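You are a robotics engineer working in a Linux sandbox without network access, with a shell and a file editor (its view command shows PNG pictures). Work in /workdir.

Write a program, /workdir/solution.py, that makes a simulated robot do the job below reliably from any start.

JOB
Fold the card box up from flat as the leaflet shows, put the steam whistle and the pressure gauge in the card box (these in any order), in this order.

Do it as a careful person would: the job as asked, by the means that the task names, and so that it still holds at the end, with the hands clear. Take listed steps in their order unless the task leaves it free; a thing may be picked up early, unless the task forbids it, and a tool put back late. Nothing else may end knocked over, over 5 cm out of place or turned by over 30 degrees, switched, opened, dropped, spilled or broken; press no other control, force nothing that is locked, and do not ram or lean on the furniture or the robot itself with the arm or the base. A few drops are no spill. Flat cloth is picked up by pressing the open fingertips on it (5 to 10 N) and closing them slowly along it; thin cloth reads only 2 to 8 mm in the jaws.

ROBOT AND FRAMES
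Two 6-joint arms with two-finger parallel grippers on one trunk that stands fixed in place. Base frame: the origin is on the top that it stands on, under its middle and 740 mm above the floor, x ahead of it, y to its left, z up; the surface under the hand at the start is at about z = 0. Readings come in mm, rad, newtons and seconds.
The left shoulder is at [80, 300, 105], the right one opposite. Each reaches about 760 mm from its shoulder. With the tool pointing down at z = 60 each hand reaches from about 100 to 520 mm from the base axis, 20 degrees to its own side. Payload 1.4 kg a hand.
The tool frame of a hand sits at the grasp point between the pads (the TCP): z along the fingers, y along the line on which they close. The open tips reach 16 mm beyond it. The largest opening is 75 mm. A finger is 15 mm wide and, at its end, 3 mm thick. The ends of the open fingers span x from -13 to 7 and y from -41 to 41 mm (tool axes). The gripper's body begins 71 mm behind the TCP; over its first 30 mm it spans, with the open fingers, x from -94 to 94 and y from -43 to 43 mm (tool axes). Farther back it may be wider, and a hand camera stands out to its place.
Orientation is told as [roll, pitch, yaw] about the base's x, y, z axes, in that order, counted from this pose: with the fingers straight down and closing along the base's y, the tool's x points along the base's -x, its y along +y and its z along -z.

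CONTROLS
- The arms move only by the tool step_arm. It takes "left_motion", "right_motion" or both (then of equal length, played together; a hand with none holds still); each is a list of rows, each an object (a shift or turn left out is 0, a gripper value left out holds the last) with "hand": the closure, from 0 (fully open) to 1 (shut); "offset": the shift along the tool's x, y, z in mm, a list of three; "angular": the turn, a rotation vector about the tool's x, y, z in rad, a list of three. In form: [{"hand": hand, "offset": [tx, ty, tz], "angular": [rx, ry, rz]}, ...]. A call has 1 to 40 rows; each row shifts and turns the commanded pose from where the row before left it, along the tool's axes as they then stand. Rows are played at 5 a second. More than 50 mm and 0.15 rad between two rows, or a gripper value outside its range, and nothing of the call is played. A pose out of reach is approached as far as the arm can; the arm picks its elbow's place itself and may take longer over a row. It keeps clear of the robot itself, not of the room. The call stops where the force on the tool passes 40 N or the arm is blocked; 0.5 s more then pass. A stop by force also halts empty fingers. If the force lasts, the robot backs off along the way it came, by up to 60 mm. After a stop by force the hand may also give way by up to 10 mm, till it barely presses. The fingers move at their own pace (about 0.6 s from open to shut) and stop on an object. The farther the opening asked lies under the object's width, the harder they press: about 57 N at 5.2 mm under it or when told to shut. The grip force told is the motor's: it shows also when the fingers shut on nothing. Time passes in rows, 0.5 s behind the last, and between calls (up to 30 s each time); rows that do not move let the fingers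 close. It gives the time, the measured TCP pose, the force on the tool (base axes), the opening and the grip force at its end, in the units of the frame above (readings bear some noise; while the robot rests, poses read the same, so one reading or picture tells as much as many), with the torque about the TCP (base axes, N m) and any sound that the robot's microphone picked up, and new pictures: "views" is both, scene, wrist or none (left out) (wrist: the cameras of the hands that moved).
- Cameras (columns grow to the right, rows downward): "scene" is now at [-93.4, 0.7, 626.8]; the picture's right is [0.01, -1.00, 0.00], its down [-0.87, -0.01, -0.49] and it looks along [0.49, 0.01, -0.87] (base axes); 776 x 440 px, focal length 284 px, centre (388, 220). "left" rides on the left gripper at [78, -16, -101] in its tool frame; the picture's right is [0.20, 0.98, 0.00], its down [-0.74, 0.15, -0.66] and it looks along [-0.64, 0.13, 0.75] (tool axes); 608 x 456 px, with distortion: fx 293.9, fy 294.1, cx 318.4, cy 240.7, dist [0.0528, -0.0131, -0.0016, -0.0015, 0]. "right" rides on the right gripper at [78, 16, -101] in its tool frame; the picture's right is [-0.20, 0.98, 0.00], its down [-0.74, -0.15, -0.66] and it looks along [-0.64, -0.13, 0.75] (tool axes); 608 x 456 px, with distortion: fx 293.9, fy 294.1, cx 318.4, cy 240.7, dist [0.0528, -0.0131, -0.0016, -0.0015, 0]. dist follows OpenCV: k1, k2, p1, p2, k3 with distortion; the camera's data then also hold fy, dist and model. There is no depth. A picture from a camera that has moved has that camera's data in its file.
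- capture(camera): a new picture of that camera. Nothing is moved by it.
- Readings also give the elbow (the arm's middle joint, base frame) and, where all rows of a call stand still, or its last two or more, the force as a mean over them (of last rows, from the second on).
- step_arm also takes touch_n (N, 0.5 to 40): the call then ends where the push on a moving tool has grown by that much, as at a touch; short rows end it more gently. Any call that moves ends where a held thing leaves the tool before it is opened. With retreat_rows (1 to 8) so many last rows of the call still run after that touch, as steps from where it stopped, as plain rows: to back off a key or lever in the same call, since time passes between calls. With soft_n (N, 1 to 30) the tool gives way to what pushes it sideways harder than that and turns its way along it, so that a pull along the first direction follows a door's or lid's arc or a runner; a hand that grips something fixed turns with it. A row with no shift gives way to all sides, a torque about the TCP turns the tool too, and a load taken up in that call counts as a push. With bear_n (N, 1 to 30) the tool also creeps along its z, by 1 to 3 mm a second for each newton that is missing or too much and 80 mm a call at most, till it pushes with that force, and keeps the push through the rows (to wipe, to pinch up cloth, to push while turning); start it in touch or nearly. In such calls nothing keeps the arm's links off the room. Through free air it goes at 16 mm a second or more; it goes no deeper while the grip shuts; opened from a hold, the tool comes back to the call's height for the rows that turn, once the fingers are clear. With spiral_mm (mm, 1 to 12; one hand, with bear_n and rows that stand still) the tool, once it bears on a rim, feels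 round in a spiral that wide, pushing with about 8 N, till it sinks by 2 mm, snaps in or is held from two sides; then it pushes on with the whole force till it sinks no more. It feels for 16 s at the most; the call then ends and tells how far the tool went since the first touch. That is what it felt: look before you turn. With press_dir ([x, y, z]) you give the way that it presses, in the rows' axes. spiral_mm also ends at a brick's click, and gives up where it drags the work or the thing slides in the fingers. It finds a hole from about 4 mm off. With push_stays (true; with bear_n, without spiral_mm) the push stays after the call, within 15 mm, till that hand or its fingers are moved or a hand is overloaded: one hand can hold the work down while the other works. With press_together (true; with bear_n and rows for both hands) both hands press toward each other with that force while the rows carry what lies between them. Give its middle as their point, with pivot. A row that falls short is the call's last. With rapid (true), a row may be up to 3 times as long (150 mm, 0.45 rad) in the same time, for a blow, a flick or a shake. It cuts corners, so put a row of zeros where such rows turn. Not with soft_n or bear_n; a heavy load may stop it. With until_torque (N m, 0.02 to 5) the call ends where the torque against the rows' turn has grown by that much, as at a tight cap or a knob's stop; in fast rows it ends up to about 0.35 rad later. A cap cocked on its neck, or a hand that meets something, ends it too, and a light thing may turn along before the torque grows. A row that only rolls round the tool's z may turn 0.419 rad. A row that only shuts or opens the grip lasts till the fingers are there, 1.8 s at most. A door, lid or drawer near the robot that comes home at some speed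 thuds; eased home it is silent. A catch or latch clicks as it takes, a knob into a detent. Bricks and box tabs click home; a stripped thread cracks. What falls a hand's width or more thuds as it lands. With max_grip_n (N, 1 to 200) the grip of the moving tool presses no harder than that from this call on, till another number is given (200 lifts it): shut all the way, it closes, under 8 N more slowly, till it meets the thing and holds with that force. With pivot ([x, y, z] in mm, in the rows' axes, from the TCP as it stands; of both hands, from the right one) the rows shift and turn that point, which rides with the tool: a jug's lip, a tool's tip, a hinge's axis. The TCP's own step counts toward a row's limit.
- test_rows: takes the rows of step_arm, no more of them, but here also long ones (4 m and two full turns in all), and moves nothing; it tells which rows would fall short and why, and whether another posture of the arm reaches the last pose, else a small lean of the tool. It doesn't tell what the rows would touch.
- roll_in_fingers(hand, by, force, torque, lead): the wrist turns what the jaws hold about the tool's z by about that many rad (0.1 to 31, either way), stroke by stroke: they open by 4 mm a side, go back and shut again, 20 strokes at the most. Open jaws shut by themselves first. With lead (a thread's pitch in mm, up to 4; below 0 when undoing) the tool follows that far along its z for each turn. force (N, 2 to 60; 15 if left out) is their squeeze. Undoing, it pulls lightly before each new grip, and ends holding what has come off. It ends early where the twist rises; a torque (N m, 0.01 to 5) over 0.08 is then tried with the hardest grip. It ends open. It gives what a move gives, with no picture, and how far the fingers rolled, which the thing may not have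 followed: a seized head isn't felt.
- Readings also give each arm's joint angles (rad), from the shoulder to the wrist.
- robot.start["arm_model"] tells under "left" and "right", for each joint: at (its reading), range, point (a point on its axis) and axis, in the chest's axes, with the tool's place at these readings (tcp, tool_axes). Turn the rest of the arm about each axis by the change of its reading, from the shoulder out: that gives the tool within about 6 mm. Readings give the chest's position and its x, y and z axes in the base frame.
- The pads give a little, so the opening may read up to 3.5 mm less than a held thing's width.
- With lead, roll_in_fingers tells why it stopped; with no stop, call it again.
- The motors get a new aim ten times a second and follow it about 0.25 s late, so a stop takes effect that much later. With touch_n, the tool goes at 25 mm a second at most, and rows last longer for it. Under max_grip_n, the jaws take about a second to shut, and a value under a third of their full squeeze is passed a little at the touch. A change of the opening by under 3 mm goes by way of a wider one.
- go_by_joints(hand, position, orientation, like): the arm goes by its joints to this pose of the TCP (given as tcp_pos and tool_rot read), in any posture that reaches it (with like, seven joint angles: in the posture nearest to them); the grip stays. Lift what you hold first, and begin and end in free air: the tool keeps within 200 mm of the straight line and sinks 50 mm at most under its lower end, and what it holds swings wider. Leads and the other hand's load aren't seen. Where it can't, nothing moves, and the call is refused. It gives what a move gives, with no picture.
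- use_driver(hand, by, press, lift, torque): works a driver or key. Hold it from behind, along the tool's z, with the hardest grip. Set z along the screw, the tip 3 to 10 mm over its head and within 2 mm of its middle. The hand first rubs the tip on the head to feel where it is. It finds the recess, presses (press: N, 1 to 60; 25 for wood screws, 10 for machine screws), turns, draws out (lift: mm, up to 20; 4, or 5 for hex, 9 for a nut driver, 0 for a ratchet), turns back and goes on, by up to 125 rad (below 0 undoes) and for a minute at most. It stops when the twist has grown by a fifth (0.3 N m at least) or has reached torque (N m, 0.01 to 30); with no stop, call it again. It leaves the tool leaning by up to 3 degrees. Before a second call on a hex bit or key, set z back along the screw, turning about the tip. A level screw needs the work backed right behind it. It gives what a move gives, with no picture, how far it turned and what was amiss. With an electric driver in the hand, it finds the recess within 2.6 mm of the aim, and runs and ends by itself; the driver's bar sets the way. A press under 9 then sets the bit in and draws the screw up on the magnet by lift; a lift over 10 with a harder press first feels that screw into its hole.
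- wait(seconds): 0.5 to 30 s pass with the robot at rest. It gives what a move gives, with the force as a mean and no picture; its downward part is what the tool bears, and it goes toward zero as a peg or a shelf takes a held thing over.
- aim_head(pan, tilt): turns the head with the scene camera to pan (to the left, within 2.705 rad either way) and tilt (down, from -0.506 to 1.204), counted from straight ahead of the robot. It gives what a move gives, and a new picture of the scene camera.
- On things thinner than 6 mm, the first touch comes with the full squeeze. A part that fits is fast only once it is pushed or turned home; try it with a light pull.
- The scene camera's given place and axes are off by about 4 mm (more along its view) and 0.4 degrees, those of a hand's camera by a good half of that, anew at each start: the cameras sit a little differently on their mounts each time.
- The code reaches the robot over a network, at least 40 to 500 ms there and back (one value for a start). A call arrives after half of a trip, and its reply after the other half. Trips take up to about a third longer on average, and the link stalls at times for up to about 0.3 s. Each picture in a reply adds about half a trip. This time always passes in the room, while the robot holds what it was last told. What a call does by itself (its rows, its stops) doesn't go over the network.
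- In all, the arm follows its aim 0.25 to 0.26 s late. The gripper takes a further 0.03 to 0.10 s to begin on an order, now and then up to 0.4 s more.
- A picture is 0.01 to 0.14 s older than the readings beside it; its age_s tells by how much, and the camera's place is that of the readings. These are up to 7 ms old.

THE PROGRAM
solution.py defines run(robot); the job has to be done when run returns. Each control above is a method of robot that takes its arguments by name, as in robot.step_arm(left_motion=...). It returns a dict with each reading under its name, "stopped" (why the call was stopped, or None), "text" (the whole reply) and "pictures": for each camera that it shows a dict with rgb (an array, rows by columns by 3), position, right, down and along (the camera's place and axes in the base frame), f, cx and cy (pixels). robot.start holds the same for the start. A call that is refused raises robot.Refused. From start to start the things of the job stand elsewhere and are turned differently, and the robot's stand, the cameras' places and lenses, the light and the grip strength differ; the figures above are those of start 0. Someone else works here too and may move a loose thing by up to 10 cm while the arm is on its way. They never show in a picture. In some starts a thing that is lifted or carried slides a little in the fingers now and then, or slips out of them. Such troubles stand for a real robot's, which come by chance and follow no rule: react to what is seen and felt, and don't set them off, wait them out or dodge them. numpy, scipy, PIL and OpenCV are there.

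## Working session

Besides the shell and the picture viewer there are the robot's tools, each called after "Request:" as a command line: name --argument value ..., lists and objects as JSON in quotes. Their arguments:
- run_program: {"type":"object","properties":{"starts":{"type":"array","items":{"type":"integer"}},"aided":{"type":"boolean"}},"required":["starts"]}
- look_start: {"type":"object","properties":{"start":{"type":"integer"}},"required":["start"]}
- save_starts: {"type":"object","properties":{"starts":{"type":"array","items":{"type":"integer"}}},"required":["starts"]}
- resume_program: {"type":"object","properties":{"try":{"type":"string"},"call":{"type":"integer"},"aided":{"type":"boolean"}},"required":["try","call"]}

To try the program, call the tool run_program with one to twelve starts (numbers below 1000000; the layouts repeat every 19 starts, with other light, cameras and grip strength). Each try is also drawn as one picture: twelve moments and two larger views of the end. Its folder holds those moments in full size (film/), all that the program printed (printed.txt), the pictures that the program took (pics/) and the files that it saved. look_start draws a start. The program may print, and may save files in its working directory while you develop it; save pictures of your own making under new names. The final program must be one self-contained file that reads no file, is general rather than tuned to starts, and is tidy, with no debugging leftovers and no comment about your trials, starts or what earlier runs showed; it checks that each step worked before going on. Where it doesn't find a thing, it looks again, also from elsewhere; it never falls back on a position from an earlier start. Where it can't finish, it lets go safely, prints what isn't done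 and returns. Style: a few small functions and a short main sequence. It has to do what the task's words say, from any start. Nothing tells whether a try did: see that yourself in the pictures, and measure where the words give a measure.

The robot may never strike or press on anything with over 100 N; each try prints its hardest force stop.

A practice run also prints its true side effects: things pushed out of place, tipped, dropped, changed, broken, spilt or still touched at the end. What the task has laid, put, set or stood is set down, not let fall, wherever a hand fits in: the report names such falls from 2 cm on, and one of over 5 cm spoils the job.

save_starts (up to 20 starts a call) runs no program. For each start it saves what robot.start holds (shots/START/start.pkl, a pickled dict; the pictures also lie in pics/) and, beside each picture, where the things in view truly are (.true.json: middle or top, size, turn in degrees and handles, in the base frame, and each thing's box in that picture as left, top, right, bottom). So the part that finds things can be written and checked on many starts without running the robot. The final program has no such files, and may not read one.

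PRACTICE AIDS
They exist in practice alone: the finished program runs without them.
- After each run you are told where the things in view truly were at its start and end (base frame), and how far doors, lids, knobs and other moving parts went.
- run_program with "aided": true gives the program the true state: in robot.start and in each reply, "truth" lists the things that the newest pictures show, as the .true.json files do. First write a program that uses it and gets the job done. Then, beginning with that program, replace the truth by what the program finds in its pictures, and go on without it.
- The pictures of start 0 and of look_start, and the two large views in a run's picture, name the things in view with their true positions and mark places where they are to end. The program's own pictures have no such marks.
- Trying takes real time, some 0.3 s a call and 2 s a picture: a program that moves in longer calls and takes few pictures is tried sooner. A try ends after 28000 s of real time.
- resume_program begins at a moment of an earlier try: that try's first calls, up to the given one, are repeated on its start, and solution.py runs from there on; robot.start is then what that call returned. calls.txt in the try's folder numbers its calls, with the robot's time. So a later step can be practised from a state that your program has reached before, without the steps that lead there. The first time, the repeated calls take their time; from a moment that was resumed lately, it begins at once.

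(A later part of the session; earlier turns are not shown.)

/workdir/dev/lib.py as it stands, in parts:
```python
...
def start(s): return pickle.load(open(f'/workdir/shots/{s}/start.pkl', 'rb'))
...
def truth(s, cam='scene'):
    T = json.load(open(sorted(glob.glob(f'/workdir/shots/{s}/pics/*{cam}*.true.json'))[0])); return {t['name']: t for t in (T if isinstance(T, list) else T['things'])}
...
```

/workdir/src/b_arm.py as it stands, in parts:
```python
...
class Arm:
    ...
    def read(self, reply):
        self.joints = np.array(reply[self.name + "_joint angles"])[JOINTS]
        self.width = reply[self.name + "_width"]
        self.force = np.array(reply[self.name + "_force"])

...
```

```bash
cd /workdir && cat src/f_fold.py dev/e27.py
```

```text
# ---------------------------------------------------------------- folding

WORK_PLACE = vec(262, 0, 0)      # x, y and yaw of the box where both arms reach all its creases
FLAP = 48.0                      # height of a wall
INNER, MIDDLE, OUTER = -1, 0, 1


def set_after(bend):
    """The angle that a crease springs back to."""
    return max(0.0, 0.6 * (bend - 15))


class Crease:
    """A level crease of the box, and poses of a hand whose fingers close across it."""

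    def __init__(self, side, point, out, heading, flap, clear):
        self.side, self.point, self.out, self.heading = side, vec(*point), vec(*out), heading
        self.flap, self.clear = flap, clear

    def ray(self, angle):
        return self.out * np.cos(np.radians(angle)) + UP * np.sin(np.radians(angle))

    def pose(self, point, finger, lean, span, pitch=0.0, force=(0, 0, 0), gap=None):
        """One finger's tip at a point, the tips leaning outward by lean and span apart."""
        tool = turn(np.cross(self.out, UP) * np.radians(lean)) @ attitude(self.heading, pitch)
        offset = finger * self.ray(lean) * span / 2
        return Pose(point - offset, tool, span if gap is None else gap, force, np.cross(offset, force))


def slide(cell, target):
    """Press both hands on the blank and slide it toward a place, turning it by 35 degrees at most."""
    here = cell.world.state[BOX].copy()
    swing = np.clip(target[2] - here[2], -0.6, 0.6)
    middle = vec(np.clip(target[0] + 10 - here[0], -25, 25), 0, THICK)
    spots = {side: turn(-UP * (here[2] + swing / 2)) @ (middle + (0, 98 * side, 0)) for side in NAME}

    def hands(place, height=0.0, press=0.0):
        return {side: Pose(turn(UP * place[2]) @ spots[side] + (*place[:2], height), attitude(-80 * side, 22), 0, -press * UP)
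                for side in NAME}

    def lead(stages, **options):
        cell.move({side: [stage[side] for stage in stages] for side in NAME}, **options)

    lead([hands(here, 80)])
    cell.look(LEFT, RIGHT, None)
    lead([hands(cell.world.state[BOX], 15)])
    cell.look(LEFT, RIGHT)
    here = cell.world.state[BOX].copy()
    there = vec(*target[:2], here[2] + swing)
    lead([hands(here), hands(here, 0, 7)], step=6, rest=0)
    cell.world.state[BOX] = there
    cell.world.doubt(BOX, vec(8, 8, 0.05))
    lead([hands(place, 0, 7) for place in np.linspace(here, there, 5)], step=12)
    ahead, way = hands(there, 0, 7), {side: hands(there)[side].tip - hands(here)[side].tip for side in NAME}
    goal = {side: hands(there)[side].tip + way[side] * min(1, 7 / (np.linalg.norm(way[side]) + 0.1)) for side in NAME}
    for _ in range(4):
        short = {side: (goal[side] - cell.actual(side).tip) * (1, 1, 0) for side in NAME}
        if max(np.linalg.norm(rest) for rest in short.values()) < 2.5:
            break
        ahead = {side: ahead[side].moved(short[side]) for side in NAME}
        lead([ahead], step=8)
    lead([hands(there, 0, 5), hands(there), hands(there, 80)], step=20)
    cell.look(LEFT, RIGHT, None)
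    note(cell, "free slid", LEFT, RIGHT)


def put_in_place(cell):
    for _ in range(5):
        if (np.abs(cell.world.state[BOX] - WORK_PLACE) < (10, 25, 0.07)).all():
            break
        slide(cell, WORK_PLACE)
    park(cell, LEFT)


def park(cell, side):
    cell.withdraw(side)
    cell.move({side: Pose((300, 290 * side, 110), attitude(-30 * side, 10), cell.arms[side].gap)}, step=40)


def fork(cell, crease, angle, lean, pitch, inset):
    """One finger holds the card down inside a crease; the other takes the flap's edge and rolls it up.

    A flap that already stands steeply slides in between the fingers and is laid over further.
    Gives the angle that the flap was bent to.
    """
    side, arm = crease.side, cell.arms[crease.side]
    press, grip = (28, 16) if angle < 15 else (18, 12)
    span = inset + crease.flap * np.cos(np.radians(angle + 3)) + THICK / 2 * np.sin(np.radians(angle))

    def pose(lean, span, press=0.0, gap=None, inset=inset):
        return crease.pose(crease.point - inset * crease.out + UP * THICK / 2, INNER, lean, span,
                           np.interp(lean, (0, 40), (min(pitch, 6), pitch)), -press * UP, gap)

    wide = span + 9
    cell.go(side, [pose(-3, wide).moved(crease.clear * UP), pose(-3, wide).moved(14 * UP)])
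    cell.look(side)
    cell.go(side, pose(-3, wide).moved(4 * UP), step=5)
    cell.settle(side)
    if angle < 15:
        cell.look(side)
    cell.go(side, [pose(-3, wide), pose(-3, wide, 12).moved(torque=(0, 0, 0)), pose(-3, span, 12, 0)], step=4, rest=6, max_grip_n=3)
    note(cell, "gripped", side)
    firm = pose(-3, arm.width, press, 0)
    cell.go(side, firm.moved(torque=firm.torque / 3), max_grip_n=6, rest=0)
    cell.go(side, firm.moved(torque=firm.torque / 3), max_grip_n=grip, rest=2)
    for parts in np.array_split(np.linspace(-3, lean, 5)[1:], 1 if angle < 15 else 4):
        slid, held = np.clip((span - arm.width - 15) / 3, 0, 6), arm.width
        cell.go(side, [pose(part, held - 1 - (part - parts[0]) / 7, np.interp(part, (15, 40), (press, 12)), 0, inset - slid)
                       for part in parts], step=14, rest=0, max_grip_n=grip)
    if angle < 20 and arm.width < span - 20:
        cell.withdraw(side, crease.clear + 10)
        return angle
    note(cell, f"rolled {lean}", side)
    for part in (lean, lean + 6):
        pinched = pose(part, max(arm.width - 4, 3), 10, 0, 4 if arm.width < 25 else inset)
        if angle < 20 or arm.width > (38 if part == lean else 25) or cell.reach(side, [cell.at_box(pinched)])[1] > 2:
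            break
        cell.go(side, pinched, step=6, rest=1, max_grip_n=22)
        lean = part
        note(cell, f"pinch {part}", side)
    held = arm.width
    if held < 25:
        cell.go(side, [pose(part, held, 8, 0, 4) for part in (lean - 15, lean - 30, 0)]
                + [pose(0, 30, 0, None, 8), pose(0, 40, 0, None, 12).moved(65 * UP)], step=15, max_grip_n=10)
        return 90 + lean - 1.2 * held
    cell.go(side, [pose(lean, span, 10) for span in np.arange(held + 4, held + 18, 4)]
            + [pose(lean, held + 16), pose(lean / 2, 70).moved(20 * UP), pose(0, 70).moved(crease.clear * UP)], step=15)
    return angle + 1.2 * (lean + 3)


def recover(cell, hinges):
    for side in NAME:
        cell.withdraw(side)
    for hinge in hinges:
        cell.world.expect(hinge, cell.world.fold(hinge) + 5, 20)
    cell.world.doubt(BOX, vec(10, 10, 0.05))
    cell.look(LEFT, RIGHT, None)
    note(cell, "free recovered")


def raise_wall(cell, wall, enough=45):
    side, hinge = RIGHT, ("wall", wall)
    crease = Crease(side, (wall * HALF_WIDTH, 0, THICK / 2), (wall, 0, 0), -90 * side, WALL_EDGE - HALF_WIDTH, 45)
    cell.go(side, crease.pose(crease.point + 75 * UP, INNER, 0, 70, 10))
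    cell.look(side)
    for _ in range(12):
        angle = cell.world.fold(hinge)
        if angle > enough:
            return
        if cell.world.state[0] < WORK_PLACE[0] - 40:
            park(cell, side)
            put_in_place(cell)
        try:
            bend = fork(cell, crease, angle, 30 if angle < 3 else 40, 6 if wall == FAR else 25, 13 if angle < 15 else 10)
            cell.world.expect(hinge, max(angle, set_after(bend)), 8)
            cell.world.doubt(BOX, vec(6, 6, 0.03))
            cell.look(side, None)
            note(cell, "free", side)
        except Trouble as trouble:
            note(cell, str(trouble)[:60], side)
            recover(cell, [hinge])


def hold_down(cell, side, along=55.0, press=20.0):
    """Press the floor on the table with one hand, leaning away from the other."""
    spot = Pose((-6, side * along, THICK), attitude(0, 10, -20 * side))
    cell.go(side, spot.moved(vec(0, 20 * side, 80)))
    cell.look(side)
    cell.go(side, [spot.moved(10 * UP), spot, spot.moved(force=-press * UP)], step=12)


def against(frame, panel, point, tool, way, gap=0.0):
    """The pose in which fingers that come along a way just touch a panel's outer face near a point of it."""
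    rotation, origin = frame
    tip = rotation @ point + origin
    rim = (finger_rims(gap) - TIP) @ tool.T
    for _ in range(3):
        local = (tip + rim - origin) @ rotation
        local = local[within(SHAPE[panel][3], local, 1)]
        if len(local):
            tip = tip - way * local[:, 2].max() / (way @ rotation[:, 2])
    return Pose(tip, tool, gap)


def behind_wall(wall, side, angle, back=0.0, push=0.0):
    """The shut fingers on a long wall's outer face."""
    hinge = "wall", wall
    frame = panel_frames({hinge: angle})[hinge]
    way = frame[0][:, 2]
    tool = turn(np.radians([0, wall * np.interp(angle, (70, 130), (20, 0)), 0])) @ attitude(-90 * side, 12)
    point = vec(wall * (HALF_WIDTH + np.interp(angle, (50, 90, 135), (36, 32, 38))), 62 * side, 0)
    return against(frame, hinge, point, tool, way).moved(-back * way, force=push * way)


def lay_down(cell, wall, side):
    """Press a long wall over on the floor, so that it springs back to upright."""
    hinge = "wall", wall
    cell.go(side, behind_wall(wall, side, cell.world.fold(hinge), 12).moved(50 * UP))
    cell.look(side)
    start = cell.world.fold(hinge)
    cell.go(side, behind_wall(wall, side, start, 12), step=15, rest=0)
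    cell.go(side, [behind_wall(wall, side, angle, 0, np.interp(angle, (70, 132), (0, 7))) for angle in np.linspace(start, 132, 6)], step=6)
    fix = np.zeros(3)
    for reached, angle, push in ((135, 142, 12), (142, 150, 18), (150, 158, 26)):
        fix[:2] += 0.6 * (behind_wall(wall, side, reached).tip - cell.to_box(cell.actual(side)).tip)[:2]
        cell.go(side, behind_wall(wall, side, angle, 0, push).moved(fix), step=4, rest=2)
    note(cell, "laid", side)
    clear = behind_wall(wall, side, 85, 10)
    cell.go(side, [behind_wall(wall, side, angle, 0, push) for angle, push in ((145, 10), (130, 6), (115, 3), (100, 0), (85, 0))]
            + [clear, clear.moved(50 * UP)], step=10)
    cell.world.expect(hinge, 88, 5)
    for end in NAME:
        cell.world.expect(("ear", wall, end), -35, 12)
    cell.look(side, None)
    note(cell, "free lay", side)


def straighten(cell, wall, side):
    """Nudge a long wall that has sagged outward back to upright."""
    hinge = "wall", wall
    start = min(cell.world.fold(hinge), 85)
    clear = behind_wall(wall, side, start, 12)
    cell.go(side, clear.moved(55 * UP))
    cell.look(side)
    cell.go(side, clear, step=15, rest=0)
    cell.go(side, [behind_wall(wall, side, start), behind_wall(wall, side, 97, 0, 2)], step=5, rest=3)
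    note(cell, "straight", side)
    cell.go(side, [clear, clear.moved(55 * UP)], step=15)
    cell.world.expect(hinge, 89, 4)
    cell.look(side)
    note(cell, "free straight", side)


def fold_ear(cell, hinge, bend=163.0):
    """Sweep an ear inward with the shut fingers, past the angle that it is to keep."""
    _, wall, side = hinge

    def behind(angle, back=0.0):
        frame = panel_frames({("wall", wall): cell.world.fold(("wall", wall)), hinge: angle})[hinge]
        way = frame[0][:, 2] * (1, 1, 0) / np.linalg.norm(frame[0][:2, 2])
        point = vec(wall * (HALF_WIDTH + 13), side * (EAR_CREASE + np.interp(angle, (-30, 0, 45, 100), (36, 42, 42, 37))), 0)
        heading = side * (np.clip(105 - angle, 0, 45) if wall == NEAR else np.interp(angle, (15, 90, 120), (-75, 0, 35)))
        tilt = np.interp(angle, (40, 90, 140), (-8, -2, 5) if wall == NEAR else (4, -10, -33))
        tool = turn(np.radians([-12 * side * np.clip(angle / 40, 0, 1), tilt, 0])) @ attitude(heading)
        return against(frame, hinge, point, tool, way).moved(-back * way, force=way * np.interp(angle, (110, 160), (0, 1)))

    cell.go(side, behind(cell.world.fold(hinge), 14).moved(55 * UP))
    cell.look(side)
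    start, rest = cell.world.fold(hinge), set_after(bend) - 3
    cell.go(side, [behind(start, 14).moved(45 * UP), behind(start, 14)], step=15, rest=0)
    cell.go(side, [behind(angle) for angle in np.linspace(start, bend, 14)], step=9, rest=3)
    note(cell, "swept", side)
    cell.go(side, [behind(angle) for angle in np.arange(bend, rest, -15)] + [behind(rest, 6), behind(rest, 6).moved(55 * UP)], step=12)
    cell.world.expect(hinge, rest, 12)
    cell.world.doubt(BOX, vec(2, 2, 0.03))
    cell.look(side)
    note(cell, "free ear", side)


def lift_end(cell, side):
    """Bend the tip of an end flap off the table, so that a finger can get under it."""
    middle = (TOP_CREASE + INNER_CREASE) / 2
    crease = Crease(side, (0, side * middle, THICK / 2), (0, side, 0), 0, INNER_EDGE - middle, 62)
    hinges = ("top", side), ("inner", side)
    cell.go(side, crease.pose(crease.point + 75 * UP, INNER, 0, 70, 10))
    for _ in range(8):
        angle = sum(map(cell.world.fold, hinges))
        if angle > 7:
            return
        try:
            bend = fork(cell, crease, angle, 34, 5, 9)
            for hinge in hinges:
                cell.world.expect(hinge, max(cell.world.fold(hinge), bend / 8), 5)
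            cell.world.doubt(BOX, vec(4, 4, 0.03))
            cell.look(side, None)
            note(cell, "free", side)
        except Trouble as trouble:
            note(cell, str(trouble)[:60], side)
            recover(cell, hinges)


def at_end(side, finger, out, height, lean, span, press=0.0, push=0.0, gap=None):
    """One fingertip at a distance out from an end's crease, the tips leaning toward the box."""
    across = vec(0, side * np.cos(np.radians(lean)), -np.sin(np.radians(lean)))
    tip = vec(np.interp(out, (0, 100), (-8, 12)), side * (HALF_LENGTH + out), height) - finger * across * span / 2
    return Pose(tip, attitude(0, 0, -side * lean), span if gap is None else gap, (0, -side * push, -press))


def raise_end(cell, side):
    """Slide the lower finger under an end flap and swing the flap up."""
    def pose(out, height, lean=50, press=0.0):
        return at_end(side, OUTER, out, height, lean, 36, press)

    cell.go(side, [pose(115, 55, 20), pose(115, 20)])
    cell.look(side)
    cell.go(side, [pose(112, 2), pose(112, 2, press=3)], step=6)
    note(cell, "under", side)
    cell.go(side, pose(92, 2, press=2), step=5)
    note(cell, "in", side)
    cell.go(side, [pose(88, 14), pose(80, 36), pose(64, 60), pose(40, 78, 45), pose(8, 86, 40),
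                   pose(-14, 80, 40), pose(-30, 68, 40)], step=12)
    note(cell, "raised", side)
    cell.go(side, [pose(-10, 80, 40), pose(20, 76, 45), pose(50, 62), pose(85, 45), pose(115, 40)], step=20)
    for part, angle in (("outer", 48), ("top", 14), ("inner", 16)):
        cell.world.expect((part, side), angle, 8)
    cell.look(side, None)
    note(cell, "free", side)
def heard_click(cell): return 'click' in str(cell.reply.get('heard', ''))
def roll(cell, side, variant):
    def pose(*a, **k): return at_end(side, OUTER, *a, **k)
    hooked = cell.world.fold(('top', side)) + cell.world.fold(('inner', side)) > 60
    push = 5 if hooked else 1
    cell.go(side, [pose(125, 22, 52, 28), pose(85, 22, 52, 28), pose(54, 36, 54, 40), pose(20, 36, 54, 52)], step=15, rest=0, max_grip_n=200)
    cell.go(side, pose(2, 33, 45, 46, 2, push), step=8, rest=2); note(cell, 'Upright', side)
    cell.go(side, [pose(2, 27, 27, 44, 5, push), pose(2, 23, 11, 37, 5, 1)], step=8, rest=1); note(cell, 'over', side)
    cell.go(side, pose(2, 9, 0, 35, 2), step=6, rest=1); note(cell, 'low', side)
    cell.go(side, [pose(2, 8, lean, span) for lean, span in ((-1, 28), (-2, 22), (-3, 16))], step=8, rest=2)
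    shift = np.zeros(3)
    def stage(name):
        if name == 'soft': cell.go(side, pose(2, 8, -5, 10, 3, gap=0).moved(shift), step=8, rest=6, max_grip_n=20)
        if name == 'hard': cell.go(side, pose(2, 7, -8, 10, 8, gap=0).moved(shift), step=8, rest=6, max_grip_n=45)
        if name == 'wipe':
            cell.go(side, [at_end(side, INNER, -10, 18, -4, 18).moved(shift)] * 2, step=5, rest=1, max_grip_n=200)
            if not heard_click(cell):
                cell.go(side, [at_end(side, INNER, -8, 18, -4, 18, 0, -7).moved(shift), at_end(side, INNER, -8, 7, -4, 18, 6, -7).moved(shift)], step=4, rest=2)
        if name == 'ease': cell.go(side, pose(2, 7, -5, 10, 8, gap=0).moved(shift), step=8, rest=5, max_grip_n=7)
        note(cell, name, side)
    done = heard_click(cell)
    for name in variant:
        if done: break
        stage(name)
        done = getattr(cell, 'clicks', 0) > 0
        if name in ('soft', 'hard'):
            shift[1] = cell.to_box(cell.actual(side)).tip[1] - side * 90
    cell.clicks = 0
    cell.go(side, [pose(2, 9, 0, 10, gap=cell.arms[side].gap).moved(shift), pose(8, 10, 0, 22).moved(shift)], rest=2)
    cell.go(side, [pose(14, 12, 0, 36).moved(shift), pose(28, 14, 10, 62).moved(shift), pose(34, 80, 10, 70)], step=12, max_grip_n=200)
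    cell.look(side, None)
    note(cell, "free rolled", side)
    return done or getattr(cell, 'clicks', 0) > 0, shift
def press_home(cell, side):
    spot = Pose((0, side * 88, 52), attitude(-90 * side, 12), 60)
    cell.go(side, spot.moved(30 * UP))
    cell.look(side)
    cell.go(side, [spot.moved(5 * UP), spot], step=8); cell.settle(side)
    for press in (10, 22):
        cell.go(side, spot.moved(force=-press * UP), step=4, rest=2); note(cell, 'home', side)
    cell.go(side, [spot, spot.moved(30 * UP)], step=10); cell.picture(None); note(cell, 'free home')
_take = Cell.take
def take(c, r):
    _take(c, r); c.clicks = getattr(c, 'clicks', 0) + heard_click(c)
Cell.take = take
def tries(c, side, n, act, ok):
    for _ in range(n):
        if ok(): return
        try: act()
        except Trouble as t: note(c, str(t)[:60], side); recover(c, []); hold_down(c, -side)
def main(robot):
    c = begin(robot); aided_looks(); L = layout(robot); W = c.world
    put_in_place(c)
    raise_wall(c, FAR); raise_wall(c, NEAR); park(c, RIGHT); put_in_place(c); park(c, RIGHT); mark(c, 'walls')
    for side in (RIGHT, LEFT):
        hold_down(c, -side, 55, 22)
        for wall in (FAR, NEAR):
            if side == RIGHT: tries(c, side, 3, lambda: lay_down(c, wall, side), lambda: W.fold(('wall', wall)) > 84)
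        c.go(side, Pose((0, 150 * side, 90), attitude(0, 10), 70))
        lift_end(c, side)
        for wall in (NEAR, FAR):
            tries(c, side, 3, lambda: fold_ear(c, ("ear", wall, side)), lambda: W.fold(("ear", wall, side)) > 75)
        if side == RIGHT: park(c, side); park(c, -side)
    mark(c, 'ears')
    V = [('soft', 'wipe', 'hard', 'wipe', 'ease', 'hard'), ('soft', 'ease', 'hard', 'ease', 'wipe', 'hard', 'wipe')][L % 2]
    for side in (LEFT, RIGHT):
        try:
            if side == RIGHT: hold_down(c, -side, 45, 20)
            c.go(side, Pose((0, 200 * side, 70), attitude(0, 10), 36))
            raise_end(c, side)
            for _ in range(3):
                for wall in (NEAR, FAR):
                    if W.fold(('wall', wall)) < 88:
                        c.go(side, Pose((0, 170 * side, 125), attitude(-45 * side, 10), 0))
                        straighten(c, wall, side)
                c.go(side, [Pose((10, 200 * side, 125), attitude(0, 10), 0), at_end(side, OUTER, 125, 50, 52, 28)])
                c.look(side)
                c.clicks = 0
                done, shift = roll(c, side, V)
                if done or W.fold(('outer', side)) > 82:
                    press_home(c, side); break
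        except Trouble as t:
            note(c, str(t)[:60], side); recover(c, [])
        park(c, side); park(c, -side); c.look(None); note(c, 'free done')
```

```bash
cd /workdir && cat dev/dbg.py dev/lib.py dev/mk.sh dev/dry.py dev/w.sh dev/v.sh
```

```text
import pickle, copy
LOG = open('log.txt', 'w'); REC = []
def log(*a, **k): print(*a, file=LOG, flush=True, **k)
def fmt(a, n=1): return '(' + ','.join(f'{x:.{n}f}' for x in a) + ')'
def true_state(c):
    T = {t['name']: t for t in c.reply.get('truth', []) or []}; out = {}
    if not hasattr(c, 'flip') and 'card box' in T: c.flip = 1 if np.cos(np.radians(T['card box']['yaw'] + 90) - c.world.state[2]) > 0 else -1
    f = getattr(c, 'flip', 1); S = {-f: 'front', f: 'back'}; E = {f: 'left', -f: 'right'}
    for h in HINGES:
        n = {'wall': lambda: f'{S[h[1]]} wall', 'ear': lambda: f'{E[h[2]]} {S[h[1]]} ear', 'outer': lambda: f'{E[h[1]]} outer wall', 'top': lambda: f'{E[h[1]]} wall top', 'inner': lambda: f'{E[h[1]]} inner wall'}[h[0]]()
        if 'card box ' + n in T: out[h] = T['card box ' + n]['now']
    return out, T.get('card box')
def short(h): return {'wall': lambda: 'NF'[h[1] > 0], 'ear': lambda: 'e' + 'nf'[h[1] > 0] + 'rl'[h[2] > 0]}.get(h[0], lambda: h[0][0] + 'rl'[h[1] > 0])()
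def show(c, tag, *sides, end='\n'):
    r = c.reply; t = f"[{tag}] {r['clock']:.0f}s #{getattr(c, 'calls', 0)}" + ''; R = c.world.frame()[0]
    for s in sides:
        a, m = c.to_box(c.actual(s)), c.to_box(c.meant(s))
        t += f" | {NAME[s][0]} {fmt(a.tip, 0)} e{fmt(a.tip - m.tip, 0)} F{fmt(R.T @ c.arms[s].force, 0)} w={a.gap:.0f}"
    f, b = true_state(c)
    t += ' | ' + ' '.join(f'{short(h)}={v:.0f}' for h, v in f.items() if abs(v) > 1.5)
    if b: t += f" box={int(b['centre'][0])},{int(b['centre'][1])},{int(b['centre'][2])},{b['yaw']:.0f},{b['tilt']}"
    t += ''.join(f' !!{k[:22]}:{v[:40]}' for k, v in r.items() if isinstance(v, str) and k not in ('text', 'stopped') and not k.startswith('stop'))
    if 'click' in r.get('text', ''): t += ' CLICK'
    log(t, end=end)
class Spy:
    def __init__(s, robot): s.robot = robot; s.start = robot.start; s.cell = None; s.Refused = robot.Refused
    def __getattr__(s, name):
        def call(**kw):
            r = getattr(s.robot, name)(**kw); c = s.cell
            if c is not None:
                c.calls = getattr(c, 'calls', 0) + 1
                if 'click' in r.get('text', '') and name != 'capture': log('  SOUND', [(k, v) for k, v in r.items() if k != 'text' and 'click' in str(k) + (v if isinstance(v, (str)) else str(v) if isinstance(v, list) else '')])
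                if 'truth' in r and name == 'capture': c.reply = dict(c.reply, truth=r['truth'])
                REC.append(dict(name=name, n=c.calls, r=r, arms={k: copy.deepcopy(vars(a)) for k, a in c.arms.items()}, state=c.world.state.copy(), cover=c.world.cover.copy(), true=true_state(c)))
            return r
        return call
def begin(robot, cheat=True):
    spy = Spy(robot)
    if 'SAVED' in globals():
        import base64, zlib
        S = pickle.loads(zlib.decompress(base64.b64decode(SAVED))); c = Cell.__new__(Cell); c.robot = spy; spy.cell = c; c.reply = robot.start
        c.arms = {k: Arm.__new__(Arm) for k in NAME}
        for k in NAME: vars(c.arms[k]).update(S['arms'][k]); c.arms[k].read(robot.start)
        c.world = World(c.arms); vars(c.world).update(S['world']); vars(c).update(S['cell'])
        return c
    c = Cell(spy); spy.cell = c
    if cheat:
        t = next(t for t in robot.start['truth'] if t['name'] == 'card box')
        c.world.state[BOX] = t['centre'][0], t['centre'][1], wrap(np.radians(t['yaw'] + 90), np.pi)
        c.world.cover[:3, :3] = np.diag([1, 1, .01]) ** 2
    return c
def note(c, tag, *sides):
    show(c, tag, *sides, end='' if tag.startswith('free') else '\n')
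    if tag.startswith('free'): log(' EST', ' '.join(f'{short(h)}={c.world.fold(h):.0f}' for h in HINGES if abs(c.world.fold(h)) > 1.5), fmt(c.world.state[:2], 0), round(np.degrees(c.world.state[2])))
def mark(c, tag):
    log('MARK', tag, c.calls)
    pickle.dump(dict(arms={k: vars(a) for k, a in c.arms.items()}, world={k: v for k, v in vars(c.world).items() if k != 'arms'}, cell={k: v for k, v in vars(c).items() if k not in ('arms', 'world', 'robot', 'reply')}), open(f'mark_{c.calls}.pkl', 'wb'))
def sync(c, spread=2):
    for h, v in true_state(c)[0].items(): c.world.expect(h, v, spread if abs(v) > 1 else .3)
def run(robot):
    try: main(robot)
    except Exception as e:
        import traceback; log('EXC', repr(e), [(f.name, f.lineno) for f in traceback.extract_tb(e.__traceback__)], traceback.extract_tb(e.__traceback__)[1].line[:150])
    finally:
        for x in REC:
            if 'pictures' in x['r']: x['r'] = dict(x['r'], pictures={k: dict(p, rgb=cv2.imencode('.jpg', p['rgb'], [1, 97])[1]) for k, p in x['r']['pictures'].items()})
        pickle.dump(REC, open('rec.pkl', 'wb'))
def aided_looks():
    def look(c, *sides):
        views = [c.picture(side) for side in sides]
        if c.reply.get('truth'):
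            for h, v in true_state(c)[0].items():
                if abs(v - c.world.fold(h)) > 3: c.world.expect(h, v, 2)
            b = true_state(c)[1]
            if b and np.hypot(*(c.world.state[:2] - b['centre'][:2])) > 12:
                c.world.state[BOX] = *b['centre'][:2], wrap(np.radians(b['yaw'] + 90), np.pi); c.world.doubt(BOX, vec(3, 3, .02))
        state, cover, matched, expected = c.world.fit(views)
        if matched.sum() >= 25 and matched.sum() > 0.5 * expected.sum():
            c.world.state, c.world.cover = state, cover
            return True
        log('  look failed', sides, matched.sum(), expected.sum())
    Cell.look = look

def layout(robot):
    t = next(t for t in robot.start['truth'] if t['name'] == 'card box')
    L = [(286,-50),(372,-99),(336,-112),(313,13),(265,-60),(319,90),(282,194),(302,149),(213,-106),(280,-25),(266,-48),(155,-22),(315,-48),(237,11),(260,81),(233,8),(217,136),(398,-71),(234,42)]
    return int(np.argmin(np.linalg.norm(np.array(L) - t['centre'][:2], axis=1)))
import glob, pickle, json, time, os
for _f in sorted(glob.glob('/workdir/src/*.py')): exec(compile(open(_f).read(), _f, 'exec'))
np.set_printoptions(precision=2, suppress=True, linewidth=220)
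def start(s): return pickle.load(open(f'/workdir/shots/{s}/start.pkl', 'rb'))
def save(f, im): cv2.imwrite(f, im[:, :, ::-1])
def grid(ims, n, sc=1):
    ims = [cv2.resize(i, None, fx=sc, fy=sc, interpolation=cv2.INTER_AREA) for i in ims]
    h = max(i.shape[0] for i in ims); w = max(i.shape[1] for i in ims)
    M = np.zeros((h*((len(ims)+n-1)//n), w*n, 3), np.uint8)
    for k, i in enumerate(ims): M[k//n*h:k//n*h+i.shape[0], k%n*w:k%n*w+i.shape[1]] = i
    return M
def records(run):
    R = pickle.load(open(glob.glob(f'/workdir/runs/{run}*/rec.pkl')[0], 'rb'))
    for x in R:
        for p in x['r'].get('pictures', {}).values():
            if p['rgb'].ndim < 3: p['rgb'] = cv2.imdecode(p['rgb'], 1)
    return R
def truth(s, cam='scene'):
    T = json.load(open(sorted(glob.glob(f'/workdir/shots/{s}/pics/*{cam}*.true.json'))[0])); return {t['name']: t for t in (T if isinstance(T, list) else T['things'])}
def looks(run):
    """Groups of captures in a recorded run: (cell as it stood, views, true folds, true box, call number)."""
    R = records(run); s = int(run.split('start')[1]); out = []; group = []
    for x in R + [dict(name='end')]:
        if x['name'] == 'capture' and not any(list(x['r']['pictures']) == list(g['r']['pictures']) for g in group): group.append(x); continue
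        if group:
            g = group[0]; arms = {k: Arm.__new__(Arm) for k in NAME}
            for k in NAME: vars(arms[k]).update(g['arms'][k])
            w = World(arms); w.state, w.cover = g['state'].copy(), g['cover'].copy()
            views = [(p, {'left': arms[LEFT], 'right': arms[RIGHT]}.get(k)) for y in group for k, p in y['r']['pictures'].items()]
            f = {}
            for y in group: f.update(y['true'][0])
            out.append((w, views, f, group[-1]['true'][1], g['n']))
        group = [x] if x['name'] == 'capture' else []
    return out
def overlay(w, view, state):
    p, arm = view; cam = w.camera(p, arm, state); im = p['rgb'].copy()
    px, nm, J, own = w.edges_in_view(cam, arm, state)
    if len(px):
        off, good = find_edges(cv2.GaussianBlur(p['rgb'].astype(np.float32), (0, 0), .7), px, nm, np.full(len(px), 2.5)); m = w.robot_mask(cam, arm)
        for q, o, g in zip(px, off, good):
            q = tuple(q.round().astype(int))
            if not m[q[1], q[0]]: cv2.circle(im, q, 1, (0, 255, 255) if g and abs(o) < 1.3 else (255, 0, 0), -1)
    return im
# usage: mk.sh eN [run call]
cd /workdir; cat src/[a-y]_*.py dev/dbg.py dev/$1.py > solution.py
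if [ -n "$2" ]; then python3 -c "
import base64,zlib,glob
print('SAVED =', base64.b64encode(zlib.compress(open(glob.glob('runs/$2*/mark_$3.pkl')[0],'rb').read())))" >> solution.py; fi
python3 -m py_compile solution.py
# dry run of solution.py against an ideal robot: python3 dev/dry.py START
import sys, os, pickle, json, glob, numpy as np
os.makedirs('/tmp/dry', exist_ok=True); os.chdir('/tmp/dry')
G = {}; exec(compile(open('/workdir/solution.py').read(), 'solution.py', 'exec'), G)
s = int(sys.argv[1]); S = pickle.load(open(f'/workdir/shots/{s}/start.pkl', 'rb'))
T = json.load(open(sorted(glob.glob(f'/workdir/shots/{s}/pics/*scene*.true.json'))[0])); S['truth'] = T if isinstance(T, list) else T['things']
cells = []; init = G['Cell'].__init__
def new(c, r): cells.append(c); init(c, r)
G['Cell'].__init__ = new
class Mock:
    start = S; clock = 0
    class Refused(Exception): pass
    def __getattr__(m, name):
        def call(**kw):
            r = {k: v for k, v in S.items() if k not in ('truth',)}; r['stopped'] = None
            for k in ('left_motion', 'right_motion'):
                for row in kw.get(k, []):
                    assert np.linalg.norm(row['offset']) <= 50 and np.linalg.norm(row['angular']) <= .15, row
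            Mock.clock += 1; r['clock'] = Mock.clock
            for a in cells[0].arms.values():
                r[a.name + '_joint angles'] = np.insert(a.meant, 2, 0).tolist(); r[a.name + '_width'] = a.gap if a.gap > 0 or not hasattr(m, 'x') else 0
                if 'max_grip_n' in kw and a.gap == 0 and kw['max_grip_n'] < 100: r[a.name + '_width'] = a.width - 1
            return r
        return call
G['aided_looks'] = lambda: None
G['Cell'].look = lambda c, *a, **k: True
G['World'].touch = lambda *a, **k: None
G['run'](Mock())
L = open('log.txt').read().splitlines(); print(len(L), 'lines;', Mock.clock, 'calls'); print('\n'.join(l[:250] for l in L if 'EXC' in l or 'reach' in l)); print(L[-1][:200])
# usage: w.sh RUN FROM-PATTERN [extra grep -v pattern]
cd /workdir; sh dev/v.sh $1 ${4:-150} | awk -v pat="$2" '/^runs/{p=0;print} $0~pat{p=1} p||/EXC/' | grep -v -E -e '^.(rolled|ear|up|pinch)' -e 'look failed' -e "${3:-^XXX}" | sed 's/ | / /g; s/\.0\b//g'
# usage: v.sh RUNPREFIX [width]   compact log
cd /workdir; date
for R in runs/$1*; do echo $R; python3 - $R/log.txt ${2:-170} <<'P'
import sys,re
last={}
for l in open(sys.argv[1]):
    l=l.rstrip()
    if re.match(r'\[(gripped|laying|under|in|pinch 40|held)\]',l): continue
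    l=re.sub(r' EST.*','',l); l=l.replace(' !!taken:','')
    if l.startswith('[free'): l=re.sub(r'\| [lr] \([^|]*','',l)
    def f(m):
        k,v=m.group(1),m.group(2)
        if k in('w',): return m.group(0)
        if last.get(k)==v: return ''
        last[k]=v; return m.group(0)
    l=re.sub(r' (\w+)=([-\d,]+)',f,l); l=re.sub(r' #\d+','',l)
    print(l[:int(sys.argv[2])])
P
done
```

```bash
cd /workdir && ls -la /tmp/m.png && ls runs | tail -20 && python3 - <<'P'
exec(open('dev/lib.py').read())
S=start(0); print(S.keys()); print({k:(v if k!='rgb' else v.shape) for k,v in S['pictures']['scene'].items()})
print(json.dumps(truth(0),indent=None)[:2500])
P
```

```text
-rw-r--r-- 1 agent agent 1519384 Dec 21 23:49 /tmp/m.png
038_start9
039_start0
039_start10
039_start9
040_start0
040_start10
040_start9
041_start0
041_start10
041_start9
042_start0
042_start10
042_start15
042_start9
043_start0
043_start10
043_start12
043_start13
043_start3
043_start9
dict_keys(['stopped', 'text', 'clock', 'left_tcp_pos', 'left_tool_rot', 'left_force', 'left_ft_torque', 'left_width', 'left_grasp_force', 'left_joint angles', 'left_elbow', 'right_tcp_pos', 'right_tool_rot', 'right_force', 'right_ft_torque', 'right_width', 'right_grasp_force', 'right_joint angles', 'right_elbow', 'chest position', 'chest axes', 'head pan, tilt', 'pictures', 'arm_model'])
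{'position': array([-93.4,   0.7, 626.8]), 'right': array([ 0.01, -1.  ,  0.  ]), 'down': array([-0.87, -0.01, -0.49]), 'along': array([ 0.49,  0.01, -0.87]), 'f': 283.8, 'cx': 388.0, 'cy': 220.0, 'age_s': 0.026, 'rgb': (440, 776, 3)}
{"card box": {"name": "card box", "centre": [286.0, -50.0, 2.0], "size": [186.0, 123.0, 3.0], "yaw": -73.0, "tilt": 0, "foot_top_z": [0.0, 3.0], "box": [368, 186, 451, 242]}, "steam whistle": {"name": "steam whistle", "centre": [429.0, 269.0, 14.0], "size": [32.0, 116.0, 28.0], "yaw": 179.0, "tilt": 0, "foot_top_z": [0.0, 28.0], "box": [274, 160, 316, 171]}, "card box inside": {"name": "card box inside", "top": [290.0, -49.0, 3.0], "size": [142.0, 96.0], "yaw": -73.0}, "pressure gauge": {"name": "pressure gauge", "centre": [302.0, -314.0, 12.0], "size": [51.0, 70.0, 23.0], "yaw": -52.0, "tilt": 0, "foot_top_z": [0.0, 23.0], "box": [497, 194, 522, 217]}, "card box right inner wall": {"name": "card box right inner wall", "centre": [335.0, -214.0, 2.0], "handles": [[339.0, -229.0, 2.0]], "moves": "turns", "axis": [-0.96, -0.29, 0.0], "pivot": [328.0, -192.0, 2.0], "now": 0.0, "shut_open": [90.0, 0.0], "box": [453, 180, 487, 218]}, "card box right wall top": {"name": "card box right wall top", "centre": [327.0, -189.0, 2.0], "moves": "turns", "axis": [-0.96, -0.29, 0.0], "pivot": [326.0, -185.0, 2.0], "now": 0.0, "shut_open": [90.0, 0.0], "box": [451, 183, 471, 219]}, "card box right outer wall": {"name": "card box right outer wall", "centre": [319.0, -162.0, 2.0], "moves": "turns", "axis": [-0.96, -0.29, 0.0], "pivot": [312.0, -139.0, 2.0], "now": 0.0, "shut_open": [90.0, 0.0], "box": [435, 182, 469, 224]}, "card box right back ear": {"name": "card box right back ear", "centre": [400.0, -138.0, 2.0], "handles": [[402.0, -160.0, 2.0]], "moves":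 "turns", "axis": [-0.96, -0.29, 0.0], "pivot": [394.0, -111.0, 2.0], "now": 0.0, "shut_open": [90.0, 0.0], "box": [428, 172, 452, 186]}, "card box right front ear": {"name": "card box right front ear", "centre": [238.0, -186.0, 2.0], "handles": [[249.0, -206.0, 2.0]], "moves": "turns", "axis": [-0.96, -0.29, 0.0], "pivot": [229.0, -160.0, 2.0], "now": 0.0, "shut_open": [90.0, 0.0], "box": [451, 220, 476, 240]}, "card box left back ear": {"name": "card box left back ear", "centre": [333.0, 86.0, 2.0], "handles": [[323.0, 107.0, 2.0]], "moves": "turns", "axis": [0.96, 0.29, 0.0], "pivot": [343.0, 61.0, 2.0], "now": 0.0, "shut_open": [90.0, 0.0], "box": [346, 188, 369, 205]}, "card box left inner wall": {"name": "card box left inner wall", "centre": [237.0, 115.0, 2.0], "handles": [[232.0, 130.0, 2.0]], "moves": "turns", "axis": [0.96, 0.29, 0.0], "pivot": [243.0, 92.0, 2.0], "now": 0.0, "shut_open": [90.0, 0.0], "box": [3
```

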